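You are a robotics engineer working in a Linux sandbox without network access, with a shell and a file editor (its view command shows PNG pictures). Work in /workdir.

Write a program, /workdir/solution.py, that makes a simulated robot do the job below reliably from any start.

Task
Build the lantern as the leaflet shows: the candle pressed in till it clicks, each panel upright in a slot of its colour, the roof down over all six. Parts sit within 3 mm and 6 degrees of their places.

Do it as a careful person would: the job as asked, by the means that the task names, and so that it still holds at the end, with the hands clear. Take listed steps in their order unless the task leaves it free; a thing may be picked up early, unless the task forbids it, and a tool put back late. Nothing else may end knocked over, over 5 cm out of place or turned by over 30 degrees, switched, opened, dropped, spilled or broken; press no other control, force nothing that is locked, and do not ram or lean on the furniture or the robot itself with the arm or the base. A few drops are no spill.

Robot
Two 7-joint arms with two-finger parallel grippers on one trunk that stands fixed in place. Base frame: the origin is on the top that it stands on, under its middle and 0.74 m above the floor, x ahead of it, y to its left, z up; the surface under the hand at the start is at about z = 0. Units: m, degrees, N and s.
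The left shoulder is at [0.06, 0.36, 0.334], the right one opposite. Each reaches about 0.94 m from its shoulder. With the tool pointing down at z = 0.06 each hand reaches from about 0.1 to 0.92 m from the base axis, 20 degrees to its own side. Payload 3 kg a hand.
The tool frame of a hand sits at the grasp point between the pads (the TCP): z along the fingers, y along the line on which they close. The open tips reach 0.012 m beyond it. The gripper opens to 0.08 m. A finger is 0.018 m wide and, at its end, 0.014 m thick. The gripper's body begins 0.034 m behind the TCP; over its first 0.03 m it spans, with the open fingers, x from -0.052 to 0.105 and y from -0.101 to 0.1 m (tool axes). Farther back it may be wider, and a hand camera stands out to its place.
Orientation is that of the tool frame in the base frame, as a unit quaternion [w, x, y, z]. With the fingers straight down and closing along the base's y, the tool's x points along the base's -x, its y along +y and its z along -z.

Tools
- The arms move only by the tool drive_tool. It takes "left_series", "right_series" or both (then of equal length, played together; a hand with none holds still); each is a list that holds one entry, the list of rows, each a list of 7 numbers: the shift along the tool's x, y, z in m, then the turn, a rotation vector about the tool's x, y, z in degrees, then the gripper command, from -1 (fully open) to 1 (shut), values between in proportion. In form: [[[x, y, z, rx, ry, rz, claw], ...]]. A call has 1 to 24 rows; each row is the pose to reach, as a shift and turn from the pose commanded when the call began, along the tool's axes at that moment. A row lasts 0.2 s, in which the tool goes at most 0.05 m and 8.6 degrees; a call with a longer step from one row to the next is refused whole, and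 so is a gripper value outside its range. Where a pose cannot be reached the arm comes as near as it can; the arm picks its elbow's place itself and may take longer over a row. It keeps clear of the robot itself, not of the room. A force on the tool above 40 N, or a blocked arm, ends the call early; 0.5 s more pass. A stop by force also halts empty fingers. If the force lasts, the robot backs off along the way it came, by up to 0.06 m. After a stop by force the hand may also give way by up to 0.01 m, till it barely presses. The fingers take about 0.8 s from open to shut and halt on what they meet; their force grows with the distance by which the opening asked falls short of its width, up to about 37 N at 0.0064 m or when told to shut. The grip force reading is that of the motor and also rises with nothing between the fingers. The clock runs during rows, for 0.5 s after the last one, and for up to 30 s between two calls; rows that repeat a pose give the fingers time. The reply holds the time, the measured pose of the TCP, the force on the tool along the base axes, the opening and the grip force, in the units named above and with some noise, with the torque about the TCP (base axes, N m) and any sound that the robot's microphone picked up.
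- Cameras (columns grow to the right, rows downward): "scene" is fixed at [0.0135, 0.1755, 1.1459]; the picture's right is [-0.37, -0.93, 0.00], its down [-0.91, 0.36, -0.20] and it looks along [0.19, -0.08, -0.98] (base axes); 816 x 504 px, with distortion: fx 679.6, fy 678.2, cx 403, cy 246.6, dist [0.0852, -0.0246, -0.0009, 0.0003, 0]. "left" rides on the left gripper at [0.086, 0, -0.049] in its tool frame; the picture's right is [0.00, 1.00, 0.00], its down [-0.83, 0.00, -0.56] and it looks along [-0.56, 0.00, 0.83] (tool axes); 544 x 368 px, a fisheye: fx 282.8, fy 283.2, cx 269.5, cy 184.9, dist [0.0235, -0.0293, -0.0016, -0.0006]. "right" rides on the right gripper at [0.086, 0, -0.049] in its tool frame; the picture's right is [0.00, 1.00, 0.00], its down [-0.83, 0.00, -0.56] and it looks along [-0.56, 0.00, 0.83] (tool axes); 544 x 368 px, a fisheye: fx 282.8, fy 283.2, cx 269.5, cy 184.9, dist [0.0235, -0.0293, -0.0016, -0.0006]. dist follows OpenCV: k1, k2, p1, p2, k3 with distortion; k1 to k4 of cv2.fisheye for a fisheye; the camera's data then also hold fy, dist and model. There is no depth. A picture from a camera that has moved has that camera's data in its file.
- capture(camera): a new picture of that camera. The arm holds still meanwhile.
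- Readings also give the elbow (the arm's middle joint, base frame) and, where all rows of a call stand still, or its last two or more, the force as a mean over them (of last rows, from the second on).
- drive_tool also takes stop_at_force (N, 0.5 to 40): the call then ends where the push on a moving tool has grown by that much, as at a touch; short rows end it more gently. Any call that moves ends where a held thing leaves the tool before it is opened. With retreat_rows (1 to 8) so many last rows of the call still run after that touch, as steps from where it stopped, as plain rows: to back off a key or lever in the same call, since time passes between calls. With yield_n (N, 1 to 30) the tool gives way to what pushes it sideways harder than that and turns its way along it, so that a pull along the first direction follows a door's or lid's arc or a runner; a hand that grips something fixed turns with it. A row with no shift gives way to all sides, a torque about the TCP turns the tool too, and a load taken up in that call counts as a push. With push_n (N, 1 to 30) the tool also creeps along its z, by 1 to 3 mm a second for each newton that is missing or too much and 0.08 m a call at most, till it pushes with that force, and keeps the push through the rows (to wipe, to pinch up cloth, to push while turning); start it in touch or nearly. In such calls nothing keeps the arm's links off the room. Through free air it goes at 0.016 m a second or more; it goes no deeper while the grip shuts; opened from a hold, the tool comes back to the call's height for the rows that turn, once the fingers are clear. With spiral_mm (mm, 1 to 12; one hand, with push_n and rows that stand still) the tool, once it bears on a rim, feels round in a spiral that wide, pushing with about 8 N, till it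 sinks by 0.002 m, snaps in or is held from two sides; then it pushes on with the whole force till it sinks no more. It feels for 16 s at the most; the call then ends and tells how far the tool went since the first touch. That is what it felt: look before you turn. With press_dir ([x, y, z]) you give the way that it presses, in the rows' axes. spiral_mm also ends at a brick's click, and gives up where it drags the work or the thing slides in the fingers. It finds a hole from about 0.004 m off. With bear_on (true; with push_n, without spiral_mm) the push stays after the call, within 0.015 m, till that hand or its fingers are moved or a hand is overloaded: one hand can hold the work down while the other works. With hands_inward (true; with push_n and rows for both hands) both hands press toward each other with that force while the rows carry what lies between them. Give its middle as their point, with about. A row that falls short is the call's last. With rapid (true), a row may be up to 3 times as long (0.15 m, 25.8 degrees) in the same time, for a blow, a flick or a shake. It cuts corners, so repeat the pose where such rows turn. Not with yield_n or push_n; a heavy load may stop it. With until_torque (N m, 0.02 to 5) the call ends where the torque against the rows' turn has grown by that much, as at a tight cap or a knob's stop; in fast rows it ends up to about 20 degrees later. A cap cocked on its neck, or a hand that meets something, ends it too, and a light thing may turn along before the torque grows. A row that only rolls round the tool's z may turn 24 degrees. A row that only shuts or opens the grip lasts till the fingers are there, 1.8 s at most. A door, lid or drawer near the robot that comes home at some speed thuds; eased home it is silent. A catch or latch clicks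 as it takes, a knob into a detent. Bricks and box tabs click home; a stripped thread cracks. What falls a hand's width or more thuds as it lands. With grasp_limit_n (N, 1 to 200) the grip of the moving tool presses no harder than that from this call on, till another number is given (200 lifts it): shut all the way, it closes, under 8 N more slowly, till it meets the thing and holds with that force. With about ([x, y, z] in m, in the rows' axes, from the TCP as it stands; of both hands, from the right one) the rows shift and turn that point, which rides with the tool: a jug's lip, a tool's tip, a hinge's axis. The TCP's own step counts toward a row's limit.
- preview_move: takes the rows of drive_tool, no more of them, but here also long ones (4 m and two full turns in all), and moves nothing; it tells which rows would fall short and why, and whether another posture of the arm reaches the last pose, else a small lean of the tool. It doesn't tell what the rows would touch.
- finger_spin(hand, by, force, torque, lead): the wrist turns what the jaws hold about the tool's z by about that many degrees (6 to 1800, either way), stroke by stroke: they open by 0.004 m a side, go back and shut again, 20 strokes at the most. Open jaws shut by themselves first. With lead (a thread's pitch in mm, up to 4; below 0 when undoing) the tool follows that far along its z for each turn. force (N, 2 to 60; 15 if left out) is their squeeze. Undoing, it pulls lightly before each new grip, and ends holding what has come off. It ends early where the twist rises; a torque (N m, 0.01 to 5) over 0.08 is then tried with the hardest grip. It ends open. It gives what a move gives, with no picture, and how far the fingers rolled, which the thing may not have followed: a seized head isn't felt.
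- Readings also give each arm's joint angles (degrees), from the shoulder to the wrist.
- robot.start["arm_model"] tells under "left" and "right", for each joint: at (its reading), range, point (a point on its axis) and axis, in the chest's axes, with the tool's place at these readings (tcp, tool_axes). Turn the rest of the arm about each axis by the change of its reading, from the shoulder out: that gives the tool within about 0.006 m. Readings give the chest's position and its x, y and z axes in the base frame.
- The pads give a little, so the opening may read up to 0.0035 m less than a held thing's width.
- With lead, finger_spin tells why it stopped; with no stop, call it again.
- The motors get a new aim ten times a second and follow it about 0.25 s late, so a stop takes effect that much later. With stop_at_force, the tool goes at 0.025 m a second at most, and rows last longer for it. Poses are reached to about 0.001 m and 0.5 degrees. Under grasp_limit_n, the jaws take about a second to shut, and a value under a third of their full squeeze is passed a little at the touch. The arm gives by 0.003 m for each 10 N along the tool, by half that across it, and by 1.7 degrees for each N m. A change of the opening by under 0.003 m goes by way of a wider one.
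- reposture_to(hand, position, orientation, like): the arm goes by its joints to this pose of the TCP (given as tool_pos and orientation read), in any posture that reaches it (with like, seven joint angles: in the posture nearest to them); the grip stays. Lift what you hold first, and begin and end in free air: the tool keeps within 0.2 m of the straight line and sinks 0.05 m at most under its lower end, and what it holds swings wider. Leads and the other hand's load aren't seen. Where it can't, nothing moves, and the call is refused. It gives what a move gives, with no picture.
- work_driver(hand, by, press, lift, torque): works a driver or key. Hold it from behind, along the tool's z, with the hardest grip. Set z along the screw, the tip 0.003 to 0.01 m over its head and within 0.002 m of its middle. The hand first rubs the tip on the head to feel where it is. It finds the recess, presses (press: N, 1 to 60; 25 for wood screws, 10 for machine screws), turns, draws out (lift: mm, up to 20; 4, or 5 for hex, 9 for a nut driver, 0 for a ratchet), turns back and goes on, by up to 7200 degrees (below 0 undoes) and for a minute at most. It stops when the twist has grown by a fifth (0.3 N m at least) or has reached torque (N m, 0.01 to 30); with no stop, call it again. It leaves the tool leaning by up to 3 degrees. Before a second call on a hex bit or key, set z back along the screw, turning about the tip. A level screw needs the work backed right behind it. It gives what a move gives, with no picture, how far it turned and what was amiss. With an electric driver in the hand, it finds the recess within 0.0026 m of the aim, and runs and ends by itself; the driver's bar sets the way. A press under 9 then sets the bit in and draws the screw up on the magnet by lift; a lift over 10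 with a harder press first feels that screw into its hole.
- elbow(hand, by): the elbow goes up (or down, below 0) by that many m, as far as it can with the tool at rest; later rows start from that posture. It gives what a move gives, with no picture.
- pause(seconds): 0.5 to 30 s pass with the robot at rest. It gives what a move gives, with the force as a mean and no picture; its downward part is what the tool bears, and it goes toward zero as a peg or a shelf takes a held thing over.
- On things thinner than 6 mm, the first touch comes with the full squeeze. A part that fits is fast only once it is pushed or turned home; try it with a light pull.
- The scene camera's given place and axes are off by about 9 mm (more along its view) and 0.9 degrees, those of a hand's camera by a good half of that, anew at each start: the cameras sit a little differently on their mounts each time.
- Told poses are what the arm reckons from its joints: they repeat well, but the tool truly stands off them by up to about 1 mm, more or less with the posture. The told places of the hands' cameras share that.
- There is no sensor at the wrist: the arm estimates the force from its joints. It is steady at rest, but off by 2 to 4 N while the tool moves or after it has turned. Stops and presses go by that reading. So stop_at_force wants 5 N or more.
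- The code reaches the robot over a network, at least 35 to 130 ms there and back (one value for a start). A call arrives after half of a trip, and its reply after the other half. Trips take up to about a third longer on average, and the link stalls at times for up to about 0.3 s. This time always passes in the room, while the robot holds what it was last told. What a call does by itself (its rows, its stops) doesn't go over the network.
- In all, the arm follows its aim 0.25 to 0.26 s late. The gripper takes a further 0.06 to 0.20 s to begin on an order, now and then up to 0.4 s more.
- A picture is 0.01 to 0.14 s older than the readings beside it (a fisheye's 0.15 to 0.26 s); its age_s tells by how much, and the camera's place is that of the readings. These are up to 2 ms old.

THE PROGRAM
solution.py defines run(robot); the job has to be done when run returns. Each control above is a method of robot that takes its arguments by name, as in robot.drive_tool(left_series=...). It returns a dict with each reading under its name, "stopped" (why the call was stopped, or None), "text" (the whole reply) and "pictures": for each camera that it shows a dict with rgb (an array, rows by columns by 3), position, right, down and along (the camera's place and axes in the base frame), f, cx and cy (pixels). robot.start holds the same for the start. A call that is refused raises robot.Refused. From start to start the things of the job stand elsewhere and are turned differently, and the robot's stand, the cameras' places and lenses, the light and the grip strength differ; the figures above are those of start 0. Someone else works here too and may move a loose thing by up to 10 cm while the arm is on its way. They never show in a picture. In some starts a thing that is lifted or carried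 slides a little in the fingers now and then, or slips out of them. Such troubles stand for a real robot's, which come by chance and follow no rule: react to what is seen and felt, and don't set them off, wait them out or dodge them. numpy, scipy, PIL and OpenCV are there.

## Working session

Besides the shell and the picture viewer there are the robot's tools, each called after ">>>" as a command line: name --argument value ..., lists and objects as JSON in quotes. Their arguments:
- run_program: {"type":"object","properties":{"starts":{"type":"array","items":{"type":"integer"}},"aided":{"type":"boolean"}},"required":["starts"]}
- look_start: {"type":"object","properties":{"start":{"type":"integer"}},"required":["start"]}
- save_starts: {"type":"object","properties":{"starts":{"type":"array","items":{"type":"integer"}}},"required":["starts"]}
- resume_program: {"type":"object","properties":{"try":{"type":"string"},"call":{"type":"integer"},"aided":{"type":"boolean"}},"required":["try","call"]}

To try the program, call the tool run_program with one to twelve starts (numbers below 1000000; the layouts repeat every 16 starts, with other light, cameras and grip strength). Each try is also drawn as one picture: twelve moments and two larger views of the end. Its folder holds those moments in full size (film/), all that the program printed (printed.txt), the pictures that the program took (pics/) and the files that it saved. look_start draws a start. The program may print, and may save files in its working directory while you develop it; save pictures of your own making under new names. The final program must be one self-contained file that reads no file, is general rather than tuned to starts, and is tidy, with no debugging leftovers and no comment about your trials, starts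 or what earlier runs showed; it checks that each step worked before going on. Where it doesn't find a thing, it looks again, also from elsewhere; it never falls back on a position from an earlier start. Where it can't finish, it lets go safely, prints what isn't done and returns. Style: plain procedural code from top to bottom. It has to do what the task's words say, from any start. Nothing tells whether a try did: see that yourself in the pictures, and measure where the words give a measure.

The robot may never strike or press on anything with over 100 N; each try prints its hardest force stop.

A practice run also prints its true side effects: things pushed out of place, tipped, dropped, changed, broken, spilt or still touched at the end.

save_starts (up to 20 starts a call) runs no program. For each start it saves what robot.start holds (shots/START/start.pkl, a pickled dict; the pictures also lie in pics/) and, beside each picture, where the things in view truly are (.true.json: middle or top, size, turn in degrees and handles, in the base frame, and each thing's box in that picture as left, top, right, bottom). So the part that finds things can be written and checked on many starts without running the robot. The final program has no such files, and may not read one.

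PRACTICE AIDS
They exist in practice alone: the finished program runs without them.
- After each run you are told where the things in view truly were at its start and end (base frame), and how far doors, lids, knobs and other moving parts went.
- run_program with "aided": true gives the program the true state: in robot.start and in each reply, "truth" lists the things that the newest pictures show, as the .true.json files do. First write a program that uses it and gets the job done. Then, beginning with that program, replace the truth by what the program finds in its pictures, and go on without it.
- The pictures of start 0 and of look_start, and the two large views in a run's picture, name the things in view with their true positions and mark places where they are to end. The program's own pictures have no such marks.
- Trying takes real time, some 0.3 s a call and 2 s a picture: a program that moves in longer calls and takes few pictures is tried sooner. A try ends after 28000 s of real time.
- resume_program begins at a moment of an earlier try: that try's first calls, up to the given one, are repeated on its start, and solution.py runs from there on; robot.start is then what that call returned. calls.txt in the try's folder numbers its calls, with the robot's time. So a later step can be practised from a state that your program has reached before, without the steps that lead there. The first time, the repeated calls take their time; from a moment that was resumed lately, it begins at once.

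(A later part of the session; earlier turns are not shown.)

```bash
cd /workdir; cat src/f_job.py
```

```text
# ---------------------------------------------------------------- choosing grips

# Per part: its width in the fingers, their opening, the height and tilts of the grip, the step between the grip's turns, the turn after
# which the part looks the same, how far to the side the hand looks from when taking and when placing it, and how deep its seat is.
HANDLING = {
    'candle': dict(width=0.038, opening=0.053, height=0.021, tilts=(0, 15, -15, 28, -28), step=20, symmetry=20, aside=(0, 0), depth=0.008),
    'roof': dict(width=0.022, opening=0.046, height=0.053, tilts=(0, 15, -15, 28, -28, 40), step=20, symmetry=60, aside=(0, 0.19), depth=0.008),
    **{colour: dict(width=0.0035, opening=0.024, height=0.101, tilts=(0, 10, -10), step=180, symmetry=180, aside=(0.028, 0.028), depth=0.017)
       for colour in COLOURS}}
# The leaflet's steps: the candle, three panels side by side, the other three, the roof.
STEPS = [('candle', shift(z=FLOOR))] + [(COLOURS[k % 3], SLOTS[k]) for k in (5, 4, 3, 2, 1, 0)] + [('roof', shift(z=0.113))]
CARRY_HEIGHT = 0.145


def open_steps():
    return [(kind, seat) for kind, seat in STEPS
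            if not any(thing['seat'] is not None and distance(thing['seat'], seat) < 0.01 for thing in things(kind))]


def loose(*kinds):
    return [thing for thing in things(*kinds) if thing['seat'] is None]


def riders(host):
    """The parts that stand in the base or in a holder."""
    return [thing for thing in things('candle', *COLOURS) if is_upright(thing) and gap_to(host, thing['pose'][:3, 3]) < 0]


def level(thing):
    """A thing's pose without its lean, and at the same place where it is gripped."""
    height = HANDLING[thing['kind']]['height']
    return frame(apply(thing['pose'], [0, 0, height])) @ turn('z', yaw_of(thing['pose'])) @ shift(z=-height)


def way_to(pose, grip, aside):
    """The tool's way to a part at this pose: high up and to the side, lower down to look, right over it, at it."""
    tool = pose @ grip
    x, y = aside * tool[:2, 1]
    return [shift(x, y, max(0.045, CARRY_HEIGHT - pose[2, 3])) @ tool, shift(x, y, 0.045) @ tool, shift(z=0.03) @ tool, tool]


def outward(host, seat, grip):
    """The sides along the grip's y from which a seat can be approached."""
    across = (seat @ grip)[:2, 1] @ seat[:2, 3]
    return (np.sign(across),) * 2 if host['kind'] == 'base' and abs(across) > 0.02 else (1, -1)


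def grips_for(kind):
    """The tool poses, in a part's frame, at which it can be held, and how awkward each is."""
    handling = HANDLING[kind]
    options = [(yaw, tilt) for tilt in handling['tilts'] for yaw in range(0, 360, handling['step'])]
    return [shift(z=handling['height'] + abs(tilt) / 20000) @ downward(yaw, tilt) for yaw, tilt in options], np.abs(options)[:, 1] / 25


def taking_ways(thing, onward=()):
    """Every way to a standing part, two for each grip, each going on through the given shifts."""
    aside = HANDLING[thing['kind']]['aside'][0]
    ways = [way_to(level(thing), grip, side * aside) for grip in grips_for(thing['kind'])[0] for side in (1, -1)]
    return [way + [step @ way[-1] for step in onward] for way in ways]


def in_the_way_of(thing):
    return all_but(thing, *(things('base') if thing['seat'] is not None else []))


def taking_strain(hand, thing, onward=()):
    """Per grip, the least strain with which a hand takes a standing part."""
    return postures(hand, taking_ways(thing, onward), in_the_way_of(thing), HANDLING[thing['kind']]['opening'])[0].reshape(-1, 2).min(1)


def placing_strain(hand, kind, host, seat, thing=None):
    """Per grip, the least strain with which a part that is held so goes into a seat, turned whichever way fits."""
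    handling, (grips, awkwardness) = HANDLING[kind], grips_for(kind)
    ways = [way_to(host['pose'] @ seat, grip, side * handling['aside'][1]) for grip in grips for side in outward(host, seat, grip)]
    strain = postures(hand, ways, all_but(thing, host), handling['width'] + 0.01)[0]
    strain = strain.reshape(len(handling['tilts']), 360 // handling['symmetry'], -1, 2)
    return np.broadcast_to(strain.min((1, 3))[:, None], strain.shape[:3]).ravel() + awkwardness


def plan(thing, seat):
    """The least strain with which a standing part gets to its seat, the hand that takes it, and the strain each grip brings later on.

    A panel may pass from one hand to the other by way of a holder."""
    taking = {hand: taking_strain(hand, thing) for hand in HANDS}
    placing = {hand: placing_strain(hand, thing['kind'], things('base')[0], seat, thing) for hand in HANDS}
    options = [(hand, placing[hand]) for hand in HANDS]
    if thing['kind'] in COLOURS:
        options += [(hand, grips_for(thing['kind'])[1] + placing[OTHER[hand]].min() + 25) for hand in HANDS]
    return min([((taking[hand] + later).min(), hand, later) for hand, later in options], key=lambda option: option[0])


# ---------------------------------------------------------------- taking and placing

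# How far off the measured seat a part is set at each try: x, y and turn.
TRIES = [(0, 0, 0), (0, 0, 0), (0, 0, 1), (0, 0, -1), (0.001, 0, 0), (-0.001, 0, 0), (0, 0.001, 0), (0, -0.001, 0)]
IN_HAND = np.array([0.004, 0.001, 0.002, 0.01, 0.04, 0.01])
ACROSS_PADS = np.array([1e-5, 0.001, 1e-5, 0.004, 1e-5, 1e-5])


def close_on(robot, hand, thing, grip, width):
    """Shuts the fingers and checks that they hold something of that width."""
    arm = ARMS[hand]
    before = arm['opening']
    set_fingers(robot, hand, 0)
    if abs(arm['opening'] - width + 0.001) > 0.003 or arm['opening'] < 0.0015:
        set_fingers(robot, hand, before)
        raise Trouble('the fingers missed %s' % name_of(thing['kind']))
    arm['load'] = thing
    thing.update(in_hand=inverse(grip), width=width)


def let_go(robot, hand):
    thing, ARMS[hand]['load'] = ARMS[hand]['load'], None
    set_fingers(robot, hand, thing['width'] + 0.012)


def seize(robot, hand, thing, later_strain, onward=()):
    """Grips a standing part. Returns the way that the hand came by."""
    handling = HANDLING[thing['kind']]
    set_fingers(robot, hand, handling['opening'])
    chosen = reach(robot, hand, taking_ways(thing, onward), in_the_way_of(thing), np.repeat(later_strain, 2))
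    glide(robot, hand, taking_ways(thing)[chosen][1], rest=2, stop_at_force=15)
    locate(look(robot, hand), thing if thing['seat'] is None else things('base')[0])
    way = taking_ways(thing)[chosen]
    glide(robot, hand, way[2], stop_at_force=10)
    glide(robot, hand, way[3], 0.005, stop_at_force=8)
    close_on(robot, hand, thing, grips_for(thing['kind'])[0][chosen // 2], handling['width'])
    return way


def take(robot, hand, thing, later_strain):
    high, _, over, _ = seize(robot, hand, thing, later_strain)
    glide(robot, hand, over, 0.01, rest=0)
    glide(robot, hand, high)


def measure_panel(view, tool, thing):
    """A held panel's pose. The pads fix its plane; the two ends of the edge that faces the camera show how it has slid and swung."""
    pose, shares = fit([view], thing['shape'], tool @ thing['in_hand'], freedom=ACROSS_PADS, pivot=tool, reaches=(6, 4, 3, 2))
    near = 0.027 * np.sign(apply(inverse(pose), eye(view)[:3, 3])[0])
    pixels = project(view, apply(pose, grid([near], [0], np.arange(-0.25, 0.135, 0.0002))))
    pixels = pixels[in_picture(view, pixels)]
    pixels = np.stack([np.interp(np.arange(pixels[0, 1], pixels[-1, 1], 0.25), pixels[:, 1], pixels[:, k]) for k in (0, 1)], 1)
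    rgb = sum(sample(view['image'], pixels[None] + [k, 0]) for k in (-1, 0, 1))[0] / 3
    like, rows = likeness(rgb, thing['kind']), pixels[4:-4, 1]
    corners = np.array([[near, 0, 0], [near, 0, 0.115]])
    expected = project(view, apply(pose, corners))[:, 1]
    change = np.linalg.norm(rgb[8:] - rgb[:-8], axis=1)
    covered = np.convolve(like, np.ones(120) / 120)[119:][8:]
    tip = change * covered ** 2 * (1.1 - like[:-8]) / (1 + ((rows - expected[0]) / 40) ** 2) * (rows < expected[1] - 60)
    top = np.abs(np.log(rgb[8:].sum(1) / rgb[:-8].sum(1))) * like[8:] * like[:-8] / (1 + ((rows - expected[1]) / 25) ** 2)
    seen = rows[[tip.argmax(), top.argmax()]]
    moved = lambda slip: tool @ nudge([0, 0, slip[0], 0, slip[1], 0]) @ inverse(tool) @ pose
    slip = least_squares(lambda slip: project(view, apply(moved(slip), corners))[:, 1] - seen, [0, 0], x_scale=[0.001, 0.01]).x
    return moved(slip), covered[tip.argmax()]


def measure_load(view, hand):
    arm = ARMS[hand]
    thing = arm['load']
    if thing['kind'] in COLOURS:
        pose, share = measure_panel(view, arm['pose'], thing)
    else:
        pose, (share,) = fit([view], thing['shape'], arm['pose'] @ thing['in_hand'], all_but(thing), IN_HAND, arm['pose'], WIDE)
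    print('.held', thing['kind'], (inverse(thing['in_hand']) @ inverse(arm['pose']) @ pose)[:3, 3].round(4), angle(arm['pose'] @ thing['in_hand'], pose), share)
    if share < 0.3:
        raise Trouble('%s is not to be made out in the fingers' % name_of(thing['kind']))
    thing['pose'], thing['in_hand'] = pose, inverse(arm['pose']) @ pose


def press_home(robot, hand, tool):
    """Lowers the load till it bears on something. Returns whether that was its seat."""
    arm = ARMS[hand]
    kind = arm['load']['kind']
    glide(robot, hand, shift(z=HANDLING[kind]['depth'] + 0.004) @ tool, rest=2, stop_at_force=10)
    reply = drive(robot, hand, shift(z=-0.012) @ tool, 0.003, stop_at_force=15 if kind == 'candle' else 8)
    if kind == 'candle':
        return 'snap' in reply['text'] or 'click' in reply['text']
    return reply['stopped'] is not None and abs(arm['pose'][2, 3] - tool[2, 3]) < 0.003


def place(robot, hand, host, seats):
    """Sets a hand's load into the base or a holder, at whichever of the seats suits best. Returns False if it reaches none."""
    arm = ARMS[hand]
    thing, handling = arm['load'], HANDLING[arm['load']['kind']]
    seats = [seat @ turn('z', yaw) for seat in seats for yaw in range(0, 360, handling['symmetry'])]
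    options = [(seat, side * handling['aside'][1]) for seat in seats for side in outward(host, seat, inverse(thing['in_hand']))]
    way = lambda seat, aside: way_to(host['pose'] @ seat, inverse(thing['in_hand']), aside)
    ways = [way(*option) for option in options]
    if not ways or np.isinf(postures(hand, ways, all_but(thing, host), arm['opening'], thing)[0]).all():
        return False
    seat, aside = options[reach(robot, hand, ways, all_but(thing, host))]
    for x, y, yaw in TRIES:
        glide(robot, hand, way(seat, aside)[1], rest=2, stop_at_force=15)
        view = look(robot, hand)
        measure_load(view, hand)
        locate(view, host, with_panels=thing['kind'] == 'roof')
        _, beside, over, at = way(seat @ shift(x, y) @ turn('z', yaw), aside)
        glide(robot, hand, over, 0.02, rest=0, stop_at_force=15)
        if press_home(robot, hand, at):
            break
        drive(robot, hand, shift(z=over[2, 3] - arm['pose'][2, 3]) @ arm['pose'], 0.015, rest=0)
    else:
        raise Trouble('%s does not go into its place' % name_of(thing['kind']))
    if thing['kind'] in COLOURS:
        locate(look(robot, hand), host)
    let_go(robot, hand)
    thing['pose'], thing['seat'] = host['pose'] @ seat, seat if host['kind'] == 'base' else None
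    glide(robot, hand, over, 0.015, rest=0)
    glide(robot, hand, beside, rest=2)
    view = look(robot, hand)
    if thing['kind'] in COLOURS and fit([view], thing['shape'], thing['pose'], all_but(thing), LEANING / 5)[1][0] < 0.3:
        thing['seat'] = None
        raise Trouble('%s did not stay in its place' % name_of(thing['kind']))
    glide(robot, hand, shift(z=max(0, 0.17 - beside[2, 3])) @ beside, rest=0)
    return True


def stand_in_holder(robot, hand, taker):
    """Stands a held panel in a holder, at a free place from which the taker can get it. Returns whether there was one."""
    thing = ARMS[hand]['load']
    for holder in things('holder'):
        others = [(inverse(holder['pose']) @ panel['pose'])[0, 3] for panel in riders(holder) if panel is not thing]
        seats = [shift(x, 0, FLOOR) for x in np.linspace(-0.09, 0.09, 9) if all(abs(x - other) > 0.065 for other in others)]
        if place(robot, hand, holder, [seat for seat in seats if placing_strain(taker, thing['kind'], holder, seat, thing).min() < 6]):
            return True
    return False


# ---------------------------------------------------------------- making room

def slide(group, offset):
    for thing in group:
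        thing['pose'] = offset @ thing['pose']


def hardships(host):
    """How hard it is for the better hand to get at each open slot of the base, or at each panel in a holder."""
    if host['kind'] == 'base':
        strains = [[placing_strain(hand, kind, host, seat).min() for hand in HANDS] for kind, seat in open_steps() if kind in COLOURS]
    else:
        strains = [[taking_strain(hand, panel).min() for hand in HANDS] for panel in riders(host)]
    return np.array([min(*pair, 20) for pair in strains])


def drag(robot, host, offset):
    """Slides the base or a holder over the table, by a part that stands in it. Returns whether a hand could get at one."""
    onward = [offset, shift(z=0.045) @ offset]
    options = [(taking_strain(hand, part, onward).min() + 40 * distance(part['pose'], host['pose']), hand, part)
               for part in riders(host) for hand in HANDS]
    strain, hand, part = min(options, key=lambda option: option[0], default=(np.inf, None, None))
    if np.isinf(strain):
        return False
    group = [host] + [rider for rider in riders(host) if rider is not part]
    tool = seize(robot, hand, part, grips_for(part['kind'])[1], onward)[-1]
    drive(robot, hand, offset @ tool, 0.005, stop_at_force=12)
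    slide(group, offset)
    let_go(robot, hand)
    glide(robot, hand, shift(z=0.045) @ ARMS[hand]['pose'], 0.015, rest=2)
    locate(look(robot, hand), host)
    glide(robot, hand, shift(z=max(0, 0.17 - ARMS[hand]['pose'][2, 3])) @ ARMS[hand]['pose'], rest=0)
    return True


def make_room(robot, host):
    """Where the base or a holder stands too near the robot for the hands to get at it, slides it a little way off."""
    now, pose = hardships(host), host['pose']
    if not (now > 6).any():
        return
    if host['kind'] == 'base':
        offsets = [frame(point) for radius in (0.025, 0.045, 0.07) for point in ring(radius, 0, 12) if point[0] > -0.001]
    else:
        offsets = [pose @ shift(y=y) @ turn('z', yaw) @ inverse(pose) for y in (-0.03, -0.015, 0, 0.015, 0.03) for yaw in (0, -12, 12)]
    group, options = [host] + riders(host), []
    for offset in offsets:
        slide(group, offset)
        if all(gap_between(host, other) > 0.01 for other in all_but(*group)):
            options.append((hardships(host).sum() + 60 * distance(host['pose'], pose) + angle(host['pose'], pose) / 8, offset))
        slide(group, inverse(offset))
    for hardship, offset in sorted(options, key=lambda option: option[0])[:3]:
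        if hardship < now.sum() - 2:
            print('PLAN drag', host['kind'], now.round(1), ((offset @ pose)[:2, 3] - pose[:2, 3]).round(3), round(yaw_of(offset)), round(hardship, 1))
            if drag(robot, host, offset):
                return


# ---------------------------------------------------------------- the job

def fetch(robot, kind, seat):
    """Takes the part for a step: of two panels the one that leaves the easier work for the opposite slot. Returns whether it could."""
    parts = [part for part in loose(kind) if is_upright(part)]
    plans = [plan(part, seat) for part in parts]
    later = [plan(part, turn('z', 180) @ seat)[0] for part in parts[::-1]] if len(parts) == 2 else [0]
    for now, _, part in sorted(zip(plans, later, parts), key=lambda option: min(option[0][0], 200) + min(option[1], 100)):
        print('PLAN', kind, part['pose'][:2, 3].round(3), now[1], round(now[0], 1))
        if np.isfinite(now[0]):
            take(robot, now[1], part, now[2])
            return True
    return False


def deliver(robot, hand, first_choice=None):
    """Builds a hand's load in. A panel whose slot only the other hand reaches is stood in a holder for it."""
    kind = ARMS[hand]['load']['kind']
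    seats = [first_choice] if first_choice is not None else [seat for step, seat in open_steps() if step == kind]
    if not (place(robot, hand, things('base')[0], seats) or kind in COLOURS and stand_in_holder(robot, hand, OTHER[hand])):
        raise Trouble('the %s hand cannot bring %s to its place' % (hand, name_of(kind)))


def holding():
    return [hand for hand in HANDS if ARMS[hand]['load']]


def build(robot):
    """Does the leaflet's steps that are still open. A panel that cannot be had yet waits for the others."""
    for hand in holding():
        deliver(robot, hand)
    roomy = False
    for _ in range(2 * len(STEPS)):
        steps = open_steps()
        if not steps:
            return
        if steps[0][0] in COLOURS:
            steps = [(kind, seat) for kind, seat in steps if kind in COLOURS]
            for host in [] if roomy else things('base', 'holder'):
                make_room(robot, host)
            roomy = True
        for kind, seat in steps if steps[0][0] in COLOURS else steps[:1]:
            if fetch(robot, kind, seat):
                deliver(robot, holding()[0], seat)
                break
        else:
            raise Trouble('neither hand can get %s' % name_of(steps[0][0]))


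def inspect(robot):
    """Looks at the finished lantern from two sides and checks that the roof is down and straight."""
    base, roof = things('base')[0], things('roof')[0]
    hand = min(HANDS, key=lambda hand: distance(ARMS[hand]['pose'], base['pose']))
    views = look_around(robot, hand, apply(base['pose'], [0, 0, 0.08]), [(0.27, (-15, 0)), (0.27, (-15, 0))])
    move_thing(base, fit(views, base['shape'], base['pose'], all_but(base))[0])
    pose, shares = fit(views, roof['shape'], roof['pose'], all_but(roof), np.array([0.01] * 3 + [0.1] * 3))
    print('PLACED roof', (inverse(roof['pose']) @ pose)[:3, 3].round(4), round(angle(pose, roof['pose']), 1), shares.round(2))
    if shares.max() < 0.4 or distance(pose, roof['pose']) > 0.003 or angle(pose, roof['pose']) > 4:
        roof.update(pose=pose, seat=None)
        raise Trouble('the roof does not sit right')


def rise(robot):
    for hand, arm in ARMS.items():
        if arm['pose'][2, 3] < 0.3:
            drive(robot, hand, shift(z=0.32 - arm['pose'][2, 3]) @ arm['pose'], 0.04)


def run(robot):
    THINGS.clear()
    for hand in HANDS:
        ARMS[hand] = dict(model=load_model(hand, robot.start), claw=-1.0, load=None, shunned=[])
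        MOUNT[hand] = np.zeros(6)
    take_readings(robot.start)
    for attempt in range(4):
        try:
            rise(robot)
            survey(robot, attempt)
            build(robot)
            inspect(robot)
            break
        except Trouble as trouble:
            print(trouble)
    rise(robot)
```

```bash
cd /workdir/dev; ls; cat mk.sh wrap.py lg.py res.py tr.py; ls /workdir /workdir/runs* 2>/dev/null | head -60; nproc; free -g
```

```text
cal005.pkl
d1.py
d2.py
d3.py
d4.py
d5.py
d6.py
dbg.py
e1.py
e2.py
e3.py
e4.py
f1.py
f2.py
f3.py
g1.py
g2.py
g3.py
g4.py
kin.py
lay.py
lg.py
lib.py
mem.sh
mk.sh
mock.py
mockall.sh
mont.py
pics.py
reach.py
res.py
s1.py
t1.py
top.py
tr.py
vis.py
wrap.py
x1.py
x2.py
x3.py
x4.py
xlib.py
#!/bin/bash
# usage: mk.sh [final | limit seconds [extra file]]
cat /workdir/src/[a-z]_*.py > /workdir/solution.py
if [ "$1" != final ]; then [ -n "$2" ] && cat $2 >> /workdir/solution.py; echo "_LIMIT = ${1:-900}" >> /workdir/solution.py; cat /workdir/dev/wrap.py >> /workdir/solution.py; fi
python -m py_compile /workdir/solution.py && wc -l /workdir/solution.py


# ======== development wrapper: logging and a wall-clock guard
import time as _time, pickle as _pickle
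_LOG = []
_T0 = [0, 0]
class _Spy:
    def __init__(self, robot):
        self._r = robot; self.start = robot.start; self.Refused = robot.Refused
    def __getattr__(self, name):
        f = getattr(self._r, name)
        def call(**k):
            if _time.time() - _T0[0] > _LIMIT or _T0[1] > 900:
                raise SystemExit('guard')
            _T0[1] += 1
            try:
                r = f(**k)
            except self._r.Refused as e:
                _LOG.append(dict(n=_T0[1], name=name, args=k, refused=str(e))); _T0[1] -= 0
                raise
            odd = [l for l in r['text'].split('\n') if not l.startswith(('left_', 'right_', 'chest', 'clock', 'left joints allow', 'right joints allow', 'taken'))]
            e = dict(n=_T0[1], name=name, args=k, reply={a: b for a, b in r.items() if a != 'pictures'}, odd=odd, wall=_time.time() - _T0[0])
            if name == 'capture':
                e.update(arms={h: dict(a, load=a['load'] and dict(kind=a['load']['kind'], in_hand=a['load']['in_hand'], width=a['load']['width'])) for h, a in ARMS.items()},
                         mount=dict(MOUNT), things=[dict(kind=t['kind'], pose=t['pose'], seat=t['seat'], corners=t['hull']['corners']) for t in THINGS],
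                         jpg=cv2.imencode('.png', r['pictures'][k['camera']]['rgb'])[1], pic={a: b for a, b in r['pictures'][k['camera']].items() if a != 'rgb'})
            _LOG.append(e)
            return r
        return call
_fit = fit
def fit(views, shape, pose, *a, **k):
    out = _fit(views, shape, pose, *a, **k)
    _LOG.append(dict(n=_T0[1], name='fit', kind=[n for n, s in SHAPES.items() if s[0] is shape[0]], before=pose, pose=out[0], shares=out[1], held=len(a) > 2))
    return out
_print = print
def print(*a):
    _LOG.append(dict(n=_T0[1], name='print', text=' '.join(map(str, a))))
    if not str(a[0]).startswith(('PLA', '.')): _print('[%d]' % _T0[1], str(' '.join(map(str, a)))[:200])
_run = run
def run(robot):
    _T0[:] = _time.time(), 0; _LOG.clear()
    try:
        _run(_Spy(robot))
    except SystemExit:
        _print('GUARD')
    finally:
        _pickle.dump(dict(log=_LOG, start={a: b for a, b in robot.start.items() if a != 'pictures'}), open('log.pkl', 'wb'))
        _print('calls', _T0[1], 'wall %.0f' % (_time.time() - _T0[0]), 'began', _time.strftime('%H:%M:%S', _time.gmtime(_T0[0])), 'built', sum(t['seat'] is not None for t in THINGS))
from lib import *
def load(run):
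    d=glob.glob(f'/workdir/runs/{run}/log.pkl')[0]; return pickle.load(open(d,'rb'))['log']
def vw(S,e):
    pic=dict(e['pic'],rgb=cv2.imdecode(e['jpg'],1)); h=e['args']['camera']; a=e['arms'][h]
    S.MOUNT.update(e['mount']); v=S.make_view(h,pic,a['pose'],a['opening']); v['tool']=a['pose']; v['arm']=a; v['e']=e
    return v
def cap(L,n): return [e for e in L if e['n']==n and e['name']=='capture'][0]
def restore(S,e):
    S.THINGS.clear(); S.MOUNT.update(e['mount'])
    for t in e['things']:
        x=S.add_thing(t['kind'],t['pose'],None if t['kind'] in S.SHAPES else [S.solid(t['corners'],spacing=9)]); x['seat']=t['seat']
def show(L,a=0,b=9999,moves=True):
    for e in L:
        if not a<=e['n']<=b: continue
        if e['name']=='print': print(e['n'],'   >>',e['text'])
        elif e['name']=='fit':
            d=np.linalg.inv(e['before'])@e['pose']; from scipy.spatial.transform import Rotation as R
            print(e['n'],'   fit',e['kind'],(e['pose'][:3,3]*1e3).round(1),yaw(e['pose']),'d',(d[:3,3]*1e3).round(1),R.from_matrix(d[:3,:3]).as_rotvec(degrees=True).round(1),e['shares'].round(2))
        elif 'refused' in e: print(e['n'],e['name'],'REFUSED',e['refused'])
        elif e['name']=='capture':
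            if moves: print(e['n'],'capture',e['args']['camera'])
        elif moves or e['odd'] or e['reply']['stopped']:
            r=e['reply']; h=e['args'].get('hand') or ('left' if 'left_series' in e['args'] else 'right')
            print(e['n'],e['name'][:5],h[0],r[h+'_tool_pos'],'F',r[h+'_ft_force'],'op',r[h+'_opening'],'t',r['clock'],r['stopped'] or '',' | '.join(e['odd'])[:220])
if __name__=='__main__':
    L=load(sys.argv[1]); a=sys.argv[2:]
    if a and a[0]=='pics':
        S=build('ab'); ns=list(map(int,a[2:])); mont([cv2.imdecode(cap(L,n)['jpg'],1)[:,:,::-1] for n in ns],ns,int(a[1]))
    elif a: show(L,int(a[0]),int(a[1]))
    else: show(L,moves=False)
# usage: res.py RUN CAPTURE body.py [limit]  -> solution.py that restores the program's state at that capture and runs body(robot)
from lg import *
import base64,subprocess
L=load(sys.argv[1]); n=int(sys.argv[2]); e=cap(L,n)
blob=base64.b64encode(pickle.dumps(dict(arms=e['arms'],mount=e['mount'],things=e['things']))).decode()
open('/tmp/extra.py','w').write('''

def _restore(robot):
    import base64, pickle
    s = pickle.loads(base64.b64decode(%r))
    THINGS.clear(); MOUNT.update(s['mount']); ARMS.update(s['arms'])
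    for t in s['things']:
        x = add_thing(t['kind'], t['pose'], None if t['kind'] in SHAPES else [solid(t['corners'], spacing=9)])
        x.update({k: v for k, v in t.items() if k != 'corners'})
    for a in ARMS.values():
        if a['load']:
            x = min(things(a['load']['kind']), key=lambda t: distance(t['pose'], a['pose'] @ a['load']['in_hand']))
            x.update(in_hand=a['load']['in_hand'], width=a['load']['width']); a['load'] = x
''' % blob + open(sys.argv[3]).read() + '''
def run(robot):
    _restore(robot); body(robot)
''')
subprocess.run(['./mk.sh',sys.argv[4] if len(sys.argv)>4 else '800','/tmp/extra.py'])
# truth changes of things over a run's captures
from lg import *
L=load(sys.argv[1]); key=sys.argv[2]; seen=[]
for e in L:
    if e['name']=='capture':
        for t in e['reply'].get('truth',[]):
            if key in t['name']:
                k=(t['name'],tuple(t['centre']),t['yaw'],t.get('tilt'))
                if k not in seen: seen.append(k); print(e['n'],*k)
/workdir:
__pycache__
dev
old
pics
plotlay.py
runs
shots
solution.py
src
start0
truth16.txt
view

/workdir/runs:
002_start0
003_start0
004_start0
005_start0
006_start0
007_start2
007_start3
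008_start3
009_start3
010_start3
011_start3
012_start2
013_start3
014_start2
015_start2
016_start1
016_start10
016_start4
016_start5
016_start6
016_start7
017_start0
018_start0
018_start15
018_start4
018_start5
018_start8
018_start9
2
               total        used        free      shared  buff/cache   available
Mem:               3           0           3           0           0           3
Swap:              0           0           0
```

```bash
cd /workdir/dev; cat lib.py lay.py mock.py top.py mockall.sh; head -c 3000 truth16.txt
```

```text
import types,glob,numpy as np,cv2,pickle,json,os,sys
from mont import mont
np.set_printoptions(precision=3,suppress=True,linewidth=200)
def build(parts=None):
    S=types.ModuleType('S')
    src=''.join(open(f).read() for f in sorted(glob.glob('/workdir/src/[a-z]_*.py')) if parts is None or os.path.basename(f)[0] in parts)
    open('/tmp/S.py','w').write(src)
    exec(compile(src,'/tmp/S.py','exec'),S.__dict__)
    S.MOUNT.update(left=np.zeros(6),right=np.zeros(6))
    return S
def scene_px(p,pts):
    R=np.array([p[k] for k in ('right','down','along')]); c=(np.array(pts)-p['position'])@R.T
    uv,_=cv2.projectPoints(c,np.zeros(3),np.zeros(3),np.array([[p['f'],0,p['cx']],[0,p['fy'],p['cy']],[0,0,1]]),np.array(p['dist']))
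    return uv[:,0],c[:,2]
def view_of(S,hand,pic,opening=0.08,tool=None):
    from scipy.spatial.transform import Rotation as R
    pic={k:(np.array(v) if isinstance(v,list) else v) for k,v in pic.items()}
    if tool is None:
        cam=S.frame(pic['position'],R.from_matrix(np.array([pic[k] for k in ('right','down','along')]).T).as_matrix())
        C=S.frame([.086,0,-.049],R.from_matrix(np.array([[0,1,0],[-.827,0,-.562],[-.562,0,.827]]).T).as_matrix())
        tool=cam@np.linalg.inv(C)
    v=S.make_view(hand,pic,tool,opening); v['tool']=tool
    return v
def draw(S,view,items,zoom=2,crop=None,others=(),fingers=True):
    im=np.clip(view['image'][:,:,::-1],0,255).astype(np.uint8)
    im=cv2.resize(im,None,fx=zoom,fy=zoom,interpolation=cv2.INTER_CUBIC); allp=[]
    for shape,T in items:
        pts,uv,n,col=S.outline(view,shape,T,[(t['shape'],t['pose']) for t in others])
        if not len(uv): continue
        allp.append(uv); sh,found=S.find_edges(view,uv,n,col,2)
        for p,s,f in zip(uv,sh,found):
            q=((p+0.5)*zoom-0.5)*16
            cv2.circle(im,(int(q[0]),int(q[1])),18,(255,255,0) if f and abs(s)<1.2 else (0,0,255),-1,cv2.LINE_AA,4)
    if fingers:
        for shape,T in view['fingers']:
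            for part in shape: cv2.polylines(im,[cv2.convexHull((S.project(view,S.apply(T,part['corners']))*zoom).astype(np.int32))],True,(0,255,255),1)
    if crop and allp:
        uv=np.vstack(allp); x0,y0=(np.maximum(uv.min(0)-15,0)*zoom).astype(int); x1,y1=((uv.max(0)+15)*zoom).astype(int)
        im=im[y0:y1,x0:x1]; z=min(crop/im.shape[0],crop/im.shape[1]); im=cv2.resize(im,None,fx=z,fy=z)
    return im
def yaw(T): return round(float(np.degrees(np.arctan2(T[1,0],T[0,0]))),1)
import re,pickle,numpy as np
def layouts():
    out={}
    for l in open('/workdir/truth16.txt'):
        if l.startswith('---'): cur=out.setdefault(int(l[3:]),[]); continue
        m=re.match(r'\s*(.*?) (\[.*?\]) (\[.*?\]) (\S+)',l)
        cur.append((m[1],eval(m[2]),eval(m[3]),float(m[4])))
    return out
def setup(S,n):
    s=pickle.load(open(f'/workdir/shots/{n}/start.pkl','rb'))
    S.THINGS.clear()
    for h in S.HANDS: S.ARMS[h]=dict(model=S.load_model(h,s),joints=np.array(s[h+'_joint angles']),opening=0.08,load=None,shunned=[])
    for name,c,size,yaw in layouts()[n]:
        T=S.shift(c[0],c[1],0)@S.turn('z',yaw)
        if 'carton' in name: S.add_thing('carton',T,[S.box((-size[0]/2,-size[1]/2,0),(size[0]/2,size[1]/2,size[2]),spacing=1)])
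        elif 'leaflet' in name: S.add_thing('leaflet',T@S.turn('z',90)@S.shift(-.0965))
        elif name.endswith('panel'): S.add_thing(name.split()[0],T@S.shift(z=.006))
        else: S.add_thing(name.split()[1],T)
    for p in S.things(*S.COLOURS):
        mates=[q for q in S.things(*S.COLOURS) if q is not p and S.distance(p['pose'],q['pose'])<.09 and abs((S.inverse(p['pose'])@q['pose'])[1,3])<.005]
        if len(mates)==2 and not any(S.distance(h['pose'],p['pose'])<.02 for h in S.things('holder')): S.add_thing('holder',p['pose']@S.shift(z=-.006))
    return s
from lib import *; from lay import *
import time,copy
from scipy.spatial.transform import Rotation as R
class Refused(Exception): pass
class Mock:
    """Kinematic stand-in: the world is the program's own belief."""
    Refused=Refused
    def __init__(s,S,n,mod=None):
        s.S=S; s.start=setup(S,n)
        if mod: mod(S)
        s.world=list(S.THINGS); s.q={h:np.array(s.start[h+'_joint angles']) for h in S.HANDS}; s.open={h:.08 for h in S.HANDS}
        s.calls=0; s.pics=0; s.clock=0; s.mingap=1; s.width=0
    def reply(s,stopped=None,text=''):
        r=dict(stopped=stopped,text=text); s.calls+=1
        if s.calls>1500: raise SystemExit('calls')
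        for h in s.S.HANDS:
            T=s.S.forward(h,s.q[h])[0][0]; x,y,z,w=R.from_matrix(T[:3,:3]).as_quat()
            r.update({h+'_tool_pos':T[:3,3],h+'_orientation':[w,x,y,z],h+'_joint angles':s.q[h],h+'_opening':s.open[h],h+'_ft_force':[0,0,0]})
        return r
    def capture(s,camera): s.pics+=1; return dict(pictures={camera:None})
    def reposture_to(s,hand,position,orientation,like):
        s.clock+=.9+np.abs(np.array(like)-s.q[hand]).max()/35; s.q[hand]=np.array(like); return s.reply()
    def drive_tool(s,left_series=None,right_series=None,stop_at_force=None,**k):
        S=s.S; h='left' if left_series else 'right'; rows=(left_series or right_series)[0]; assert 1<=len(rows)<=24
        T0=S.forward(h,s.q[h])[0][0]; prev=np.zeros(6); s.clock+=.5+.2*len(rows); t=S.ARMS[h]['load']
        for row in rows:
            d=np.array(row[:6])-prev; prev=np.array(row[:6]); assert np.linalg.norm(d[:3])<=.05 and np.linalg.norm(d[3:])<=8.6,(d,)
            G=T0@S.frame(row[:3],R.from_rotvec(row[3:6],degrees=True).as_matrix())
            if t and stop_at_force:
                P=G@t['in_hand']; z=S.apply(P,t['hull']['corners'])[:,2].min() if t['kind']!='roof' else P[2,3]
                over=[w['kind'] for w in S.things('base','holder') if S.gap_to(w,[*P[:2,3],.01])<0]
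                floor=0 if not over else .111 if t['kind']=='roof' else .006
                if z<floor-.0015:
                    s.q[h]=S.solve(h,S.shift(z=floor-z)@G,s.q[h][None],15)[0][0]; return s.reply('force','heard: snap')
            q,ok=S.solve(h,G,s.q[h][None],15); s.q[h]=q[0]
            if not ok[0]: return s.reply()
            want=.04*(1-row[6]); s.open[h]=want if want>1e-6 else (t['width'] if t else s.width)-.0005
        return s.reply()
def trial(S,n,mod=None,quiet=False):
    m=Mock(S,n,mod); out=[]
    S.print=lambda *a: out.append(' '.join(map(str,a)))
    S.make_view=lambda hand,*a: dict(hand=hand)
    def find(views):
        S.THINGS[:]=m.world; return []
    S.find_things=find
    def fit(views,shape,pose,*a,calibrate=None,**k):
        if calibrate: S.MOUNT[calibrate]=np.ones(6)*1e-9
        return pose,np.ones(len(views))
    if not hasattr(S,'_close'): S._close=S.close_on
    def close(robot,hand,thing,grip,width): m.width=width; S._close(robot,hand,thing,grip,width)
    S.close_on=close
    S.measure_panel=lambda view,tool,thing:(tool@thing['in_hand'],1)
    S.fit=fit; t=time.time(); S.run(m)
    built=sum(t['seat'] is not None for t in S.THINGS)
    if not quiet: print(n,'built',built,'calls',m.calls,'pics',m.pics,'clock %.0f cpu %.0f'%(m.clock,time.time()-t),' '.join('{%s}'%o[10:] if 'drag' in o else o.split()[-2][0]+o.split()[-1] for o in out if o.startswith('PLAN')),[o for o in out if not o.startswith(('PLA','.'))],flush=True)
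    return built,out
if __name__=='__main__':
    S=build()
    for n in map(int,sys.argv[1:]): trial(S,n)
from lg import *
S=build(); ims=[]; lab=[]
for a in sys.argv[1:]:
    run,n=a.split(':'); L=load(run); e=[e for e in L if e['name']=='capture' and e['n']>=int(n)][0]; restore(S,e)
    im=np.full((400,760,3),255,np.uint8); P=lambda p:np.stack([380-p[:,1]*500,380-p[:,0]*500],1).astype(np.int32)
    for t in S.THINGS:
        if t['kind']!='unknown': cv2.polylines(im,[cv2.convexHull(P(S.apply(t['pose'],t['hull']['corners'])))],True,(0,0,255) if t['kind']=='carton' else (0,0,0))
    T={}
    for x in L:
        if x['name']=='capture':
            for t in x['reply'].get('truth',[]):
                if 'carton' in t['name']: T[t['name']]=t
    for t in T.values(): cv2.polylines(im,[P(S.apply(S.shift(*t['centre'])@S.turn('z',t['yaw']),np.array([[1,1,0],[1,-1,0],[-1,-1,0],[-1,1,0]])*t['size']/2))],True,(0,160,0))
    ims.append(im); lab.append(a)
mont(ims,lab,2)
export OMP_NUM_THREADS=1; cd /workdir/dev; (python mock.py 0 1 2 3 4 5 6 7 > /tmp/m1.txt 2>&1 &  python mock.py 8 9 10 11 12 13 14 15 > /tmp/m2.txt 2>&1; wait); cat /tmp/m1.txt /tmp/m2.txt | cut -c1-500head: cannot open 'truth16.txt' for reading: No such file or directory
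```

```bash
cd /workdir/dev; python lg.py 018_start4 168 186 | cut -c1-200; echo; python lg.py 018_start5 36 45 | cut -c1-200; python tr.py 018_start5 candle; python lg.py 018_start8 | grep -n -E "fit \['(green|pink|orange)" | cut -c1-200 | head -40
```

```text
168 drive l [0.2288, 0.7781, 0.2922] F [2.5, 0.8, -1.1] op 0.0243 t 320.4  
169 repos r [0.4847, -0.3523, 0.2632] F [1.2, 1.5, 0.7] op 0.0157 t 323.0  
170 repos r [0.2291, -0.7777, 0.292] F [1.2, 2.2, 0.9] op 0.0157 t 325.4  
171 repos l [0.4401, 0.5043, 0.2963] F [0.3, 1.3, -0.1] op 0.0243 t 327.4  
172 repos l [0.3879, 0.2227, 0.2465] F [0.9, 2.4, 0.1] op 0.0243 t 329.2  
173 drive l [0.3888, 0.2226, 0.1525] F [0.6, -1.2, 1.9] op 0.0243 t 334.0  
174 capture left
174    fit ['pink'] [416.7 229.5   6. ] 110.1 d [ 1.  -1.9 -0. ] [-0.6 -0.   8.9] [0.59]
175 drive l [0.417, 0.2296, 0.137] F [-0.1, 0.9, -1.4] op 0.0243 t 336.3  
176 drive l [0.4167, 0.229, 0.1084] F [-0.1, -1.9, 0.6] op 0.0243 t 338.3  
177 drive l [0.4167, 0.2291, 0.1084] F [0.3, -1.8, 0.5] op 0.0035 t 339.5  
178 drive l [0.4165, 0.2295, 0.1372] F [0.1, 0.0, -1.5] op 0.0035 t 340.8  
179 drive l [0.389, 0.2193, 0.2462] F [-0.3, -1.7, -0.6] op 0.0035 t 342.4  
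180 repos l [0.2878, 0.1021, 0.2962] F [-1.0, -0.7, -0.3] op 0.0035 t 344.6  
181 repos l [0.1511, 0.0422, 0.2466] F [1.2, -1.2, -0.7] op 0.0035 t 346.0  
182 drive l [0.1516, 0.0435, 0.1524] F [-0.9, 0.8, 1.3] op 0.0035 t 350.8  
183 capture left
183    fit ['pink'] [151.7  44.   50.9] 98.0 d [-0.  -0.3  0. ] [-0.3 -0.  -0.1] [0.92]
183    >> .held pink [-0.0011 -0.0003  0.0017] 0.5257123147963247 0.9999999999999998
183    fit ['base'] [230.9  54.7   0. ] 98.4 d [ 1.  -0.1  0. ] [0.  0.  0.5] [0.78]
184 drive l [0.1799, 0.0468, 0.1359] F [-1.0, -1.1, -0.4] op 0.0035 t 352.9  
185 drive l [0.1792, 0.0472, 0.1269] F [0.5, 0.6, -1.4] op 0.0035 t 354.3  
186 drive l [0.1796, 0.047, 0.1084] F [-0.2, -1.1, 1.2] op 0.0035 t 356.8 stopped in row 9 (left hand): the force on the tool changed by as much as was asked; the commanded pose now lies on the row's 

36 repos l [0.3032, -0.2011, 0.1739] F [-0.6, 0.1, 0.9] op 0.08 t 66.2  
37 repos l [0.3179, -0.2052, 0.1357] F [1.5, -0.2, 2.9] op 0.08 t 69.8  
38 capture left
38    fit ['base'] [ 293.9 -191.8   -0. ] 92.6 d [ 0.3  1.2 -0. ] [-0.   0.  -0.1] [0.56 0.71 0.58 0.68 0.78 0.72]
38    fit ['base'] [ 294.9 -192.1   -0. ] 92.6 d [-0.3 -1.   0. ] [-0.  0.  0.] [0.51 0.78 0.61 0.75 0.67 0.83]
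38    fit ['roof'] [ 290.5 -430.2    0. ] 0.2 d [  2.5 -10.2   0. ] [-0.   0.   0.2] [0.   0.97 0.81 1.   1.   0.99]
38    fit ['holder'] [368.2  95.5  -0. ] 75.5 d [ 2.9  2.7 -0. ] [-0.   0.   0.5] [0.47 0.63 0.51 0.56 0.68 0.51]
38    fit ['holder'] [145.8 134.7   0. ] 64.0 d [3.6 3.8 0. ] [ 0.  0. -5.] [0.25 0.29 0.21 0.46 0.35 0.26]
38    fit ['candle'] [  83.  -162.3    0. ] -0.0 d [-3.  -0.3  0. ] [ 0.  0. -0.] [0.39 0.76 0.84 0.58 0.79 0.84]
38    fit ['green'] [140.  137.2   6. ] 69.6 d [-0.8 -0.2 -0. ] [ 0.4 -0.1 -2.4] [0.22 0.6  0.51 0.19 0.75 0.68]
38    fit ['green'] [389.7 179.    5.9] 75.7 d [-10.2   6.8  -0.1] [ 0.1 -0.1 -5.3] [0.54 0.69 0.77 0.   0.64 0.72]
38    fit ['pink'] [110.5  56.1   6. ] 69.7 d [ 0.2 -0.5  0. ] [-0.5  0.  -2.3] [0.16 0.67 0.32 0.55 0.64 0.77]
38    fit ['pink'] [369.   95.5   6. ] 75.6 d [-4.5  5.9  0. ] [-0.4 -0.1  3.6] [0.41 0.92 0.99 0.07 0.61 0.78]
38    fit ['orange'] [170.6 217.8   6. ] 69.7 d [ 1.  2. -0.] [-0.  -0.   6.7] [0.59 0.77 0.68 0.4  0.75 0.7 ]
38    fit ['orange'] [347.1  12.3   6. ] 75.3 d [-1.1  2.7 -0. ] [-0.2 -0.  12.3] [0.35 0.68 0.93 0.67 0.86 0.97]
38    >> PLAN candle [ 0.083 -0.162] left 3.1
39 drive l [0.3189, -0.2049, 0.1362] F [1.1, -0.4, 1.2] op 0.0529 t 75.0  
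40 repos l [0.221, -0.1914, 0.1621] F [1.2, 0.2, 3.3] op 0.0529 t 78.0  
41 repos l [0.083, -0.1618, 0.1672] F [0.5, -0.3, 2.2] op 0.0529 t 79.3  
42 drive l [0.0839, -0.1629, 0.0675] F [-0.5, 0.5, 1.4] op 0.0529 t 84.2  
43 capture left
43    fit ['candle'] [  83.  -162.3    0. ] -0.0 d [0. 0. 0.] [0. 0. 0.] [0.]
43    >> the candle is not where it was
44 drive l [0.0841, -0.1625, 0.3202] F [-0.7, 0.3, 0.3] op 0.0529 t 86.6  
45 drive r [0.2919, -0.7818, 0.3198] F [-0.1, -0.6, -1.0] op 0.08 t 87.8  
5 battery candle (0.083, -0.162, 0.02) 39.0 0
5 candle carton (0.59, 0.335, 0.035) -84.0 0
43 battery candle (0.152, -0.129, 0.02) 28.0 0
79 battery candle (0.293, -0.191, 0.071) 40.0 0
86 battery candle (0.294, -0.192, 0.026) 40.0 0
170 battery candle (0.295, -0.192, 0.026) 40.0 0
214 battery candle (0.295, -0.191, 0.026) 40.0 0
240 battery candle (0.294, -0.191, 0.026) 40.0 0
8:39    fit ['green'] [233.3 122.7   6. ] 101.0 d [-1.1  0.9  0. ] [ 1.4 -0.1  2. ] [0.61 0.84 0.68 0.   0.55 0.66]
9:39    fit ['green'] [348.1 256.1   6.1] 97.2 d [-0.2 -2.1  0.1] [ 0.1 -0.  -1.8] [0.7  0.64 0.82 0.   0.6  0.76]
10:39    fit ['pink'] [358.6 171.    6.1] 97.0 d [-1.4 -2.5  0.1] [-0.2 -0.  -2. ] [0.55 0.74 0.98 0.   0.78 0.77]
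11:39    fit ['pink'] [251.   38.8   6. ] 99.5 d [ 0.3 -3.1  0. ] [-0.1  0.   0.5] [0.51 0.83 0.98 0.3  0.69 0.7 ]
12:39    fit ['orange'] [219.4 208.1   6. ] 100.4 d [0.2 0.5 0. ] [0.9 0.  1.4] [0.75 0.87 0.74 0.   0.7  0.62]
13:39    fit ['orange'] [369.3  84.8   6.1] 96.7 d [ 0.3 -3.4  0.1] [-0.4 -0.  -2.3] [0.51 0.87 0.99 0.5  0.83 1.  ]
24:80    fit ['orange'] [220.6 209.7   6. ] 99.4 d [ 1.3 -1.5  0. ] [-1.1 -0.  -1. ] [0.77]
25:88    fit ['orange'] [291.8 -58.1  50.7] 141.7 d [-0.   0.1 -0. ] [0. 0. 0.] [0.64]
30:96    fit ['orange'] [275.3 -79.8   6. ] 141.0 d [ 0.5 -0.3  0. ] [-0.1 -0.  -0.4] [0.63]
32:104    fit ['pink'] [248.9  37.8   6. ] 99.5 d [-0.7  2.3  0. ] [-0.1  0.  -0. ] [0.72]
33:113    fit ['pink'] [ 322.7 -132.9   51.3] 81.2 d [ 0.  -0.4  0. ] [-0.2 -0.  -0. ] [0.92]
38:121    fit ['pink'] [ 294.3 -128.4    6. ] 81.9 d [-0.2  0.4  0. ] [-0.1  0.   0.3] [0.66]
40:126    fit ['green'] [231.  124.1   6.1] 90.2 d [ 1.8  1.9 -0. ] [ -1.4   0.  -10.8] [0.53]
41:134    fit ['green'] [ 272.1 -194.4   50.9] 21.6 d [-0.   0.3  0. ] [-0.1  0.  -0. ] [0.91]
46:142    fit ['green'] [ 261.3 -169.5    6. ] 21.9 d [-1.3  0.1  0. ] [-0.1 -0.   0.2] [0.55]
48:147    fit ['orange'] [368.7  84.6   6.1] 96.9 d [-0.2  0.6  0. ] [0.1 0.  0.3] [0.72]
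49:156    fit ['orange'] [ 194.1 -183.7   51.2] 141.6 d [-0.  -0.3  0. ] [-0.1  0.   0. ] [0.99]
54:164    fit ['orange'] [ 210.6 -161.6    6. ] 141.6 d [-0.2 -0.1  0. ] [-0.  -0.  -0.1] [0.81]
56:169    fit ['pink'] [358.6 170.    6.1] 97.6 d [-0.9  0.2  0. ] [-0.1  0.   0.6] [0.71]
57:178    fit ['pink'] [ 164.8 -109.5   50.8] 81.6 d [-0.  -0.5  0. ] [-0.1 -0.  -0. ] [0.94]
62:186    fit ['pink'] [ 191.2 -112.5    6. ] 81.6 d [ 0.1  0.2 -0. ] [-0.1 -0.  -0.2] [0.71]
64:197    fit ['green'] [347.6 256.    6.1] 97.9 d [-0.   0.5  0. ] [-0.3  0.   0.7] [0.75]
65:206    fit ['green'] [212.6 -45.4  51. ] 21.9 d [-0.  -0.3  0. ] [ 0.  0. -0.] [0.93]
70:214    fit ['green'] [223.6 -72.6   6. ] 21.4 d [ 0.1 -0.4  0. ] [-0.1  0.   0.3] [0.67]
```

```bash
cd /workdir; cat truth16.txt | head -60; ls runs/018_start4 runs/018_start4/pics | head -30
```

```text
--- 0
   battery candle [0.157, -0.108, 0.02] [0.038, 0.038, 0.039] -159.0 
   candle carton [0.64, 0.485, 0.035] [0.16, 0.12, 0.07] -84.0 
   green panel [0.25, 0.287, 0.064] [0.054, 0.004, 0.115] -88.0 
   green panel [0.374, 0.426, 0.064] [0.054, 0.004, 0.115] -89.0 
   lantern base [0.354, 0.045, 0.012] [0.152, 0.132, 0.023] -178.0 
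   lantern roof [0.337, -0.39, 0.034] [0.159, 0.138, 0.068] 140.0 
   leaflet [0.603, 0.053, 0.133] [0.42, 0.193, 0.265] -87.0 
   orange panel [0.247, 0.373, 0.064] [0.054, 0.004, 0.115] -88.0 
   orange panel [0.378, 0.254, 0.064] [0.054, 0.004, 0.115] -89.0 
   panel holder [0.25, 0.287, 0.012] [0.25, 0.056, 0.023] -88.0 
   panel holder [0.376, 0.34, 0.012] [0.25, 0.056, 0.023] -89.0 
   pink panel [0.252, 0.201, 0.064] [0.054, 0.004, 0.115] -88.0 
   pink panel [0.376, 0.34, 0.064] [0.054, 0.004, 0.115] -89.0 
--- 1
   battery candle [0.298, -0.474, 0.02] [0.038, 0.038, 0.039] -98.0 
   candle carton [0.59, 0.335, 0.035] [0.16, 0.12, 0.07] -84.0 
   green panel [0.139, 0.089, 0.064] [0.054, 0.004, 0.115] -90.0 
   green panel [0.291, 0.244, 0.064] [0.054, 0.004, 0.115] -85.0 
   lantern base [0.27, -0.077, 0.012] [0.152, 0.132, 0.023] 100.0 
   lantern kit carton [0.58, -0.595, 0.075] [0.24, 0.16, 0.15] -94.0 
   lantern roof [0.231, -0.32, 0.034] [0.159, 0.138, 0.068] -148.0 
   leaflet [0.558, -0.16, 0.133] [0.42, 0.193, 0.265] -91.0 
   orange panel [0.138, 0.175, 0.064] [0.054, 0.004, 0.115] -90.0 
   orange panel [0.306, 0.073, 0.064] [0.054, 0.004, 0.115] -85.0 
   panel holder [0.299, 0.158, 0.012] [0.25, 0.056, 0.023] -85.0 
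   pink panel [0.14, 0.003, 0.064] [0.054, 0.004, 0.115] -90.0 
   pink panel [0.299, 0.158, 0.064] [0.054, 0.004, 0.115] -85.0 
--- 2
   battery candle [0.395, 0.01, 0.02] [0.038, 0.038, 0.039] -23.0 
   candle carton [0.64, 0.485, 0.035] [0.16, 0.12, 0.07] -84.0 
   green panel [0.282, 0.252, 0.064] [0.054, 0.004, 0.115] -93.0 
   green panel [0.388, 0.345, 0.064] [0.054, 0.004, 0.115] -90.0 
   lantern base [0.247, -0.003, 0.012] [0.152, 0.132, 0.023] -104.0 
   lantern roof [0.179, -0.23, 0.034] [0.159, 0.138, 0.068] -178.0 
   leaflet [0.555, 0.096, 0.133] [0.42, 0.193, 0.265] -87.0 
   orange panel [0.286, 0.338, 0.064] [0.054, 0.004, 0.115] -93.0 
   orange panel [0.389, 0.173, 0.064] [0.054, 0.004, 0.115] -90.0 
   panel holder [0.282, 0.252, 0.012] [0.25, 0.056, 0.023] -93.0 
   panel holder [0.388, 0.259, 0.012] [0.25, 0.056, 0.023] -90.0 
   pink panel [0.277, 0.166, 0.064] [0.054, 0.004, 0.115] -93.0 
   pink panel [0.388, 0.259, 0.064] [0.054, 0.004, 0.115] -90.0 
--- 3
   battery candle [0.442, -0.395, 0.02] [0.038, 0.038, 0.039] -163.0 
   candle carton [0.64, 0.335, 0.035] [0.16, 0.12, 0.07] -84.0 
   green panel [0.213, 0.085, 0.064] [0.054, 0.004, 0.115] -95.0 
   green panel [0.428, 0.209, 0.064] [0.054, 0.004, 0.115] -116.0 
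   lantern base [0.343, -0.218, 0.012] [0.152, 0.132, 0.023] -19.0 
   lantern kit carton [0.63, -0.595, 0.075] [0.24, 0.16, 0.15] -94.0 
   lantern roof [0.256, -0.431, 0.034] [0.159, 0.138, 0.068] 99.0 
   leaflet [0.596, -0.15, 0.133] [0.42, 0.193, 0.265] -86.0 
   orange panel [0.22, 0.171, 0.064] [0.054, 0.004, 0.115] -95.0 
   orange panel [0.352, 0.054, 0.064] [0.054, 0.004, 0.115] -116.0 
   panel holder [0.39, 0.132, 0.012] [0.25, 0.056, 0.023] -116.0 
   pink panel [0.205, -0.001, 0.064] [0.054, 0.004, 0.115] -95.0 
   pink panel [0.39, 0.132, 0.064] [0.054, 0.004, 0.115] -116.0 
--- 4
   battery candle [0.417, -0.058, 0.02] [0.038, 0.038, 0.039] -47.0 
   candle carton [0.64, 0.485, 0.035] [0.16, 0.12, 0.07] -84.0 
   green panel [0.267, 0.298, 0.064] [0.054, 0.004, 0.115] -114.0 
runs/018_start4:
calls.txt
film
film.png
log.pkl
pics
printed.txt
solution.py

runs/018_start4/pics:
000_left.json
000_left.png
000_right.json
000_right.png
000_scene.json
000_scene.png
007_left.json
007_left.png
011_left.json
011_left.png
013_left.json
013_left.png
020_right.json
020_right.png
023_right.json
023_right.png
026_right.json
026_right.png
030_right.json
030_right.png
```

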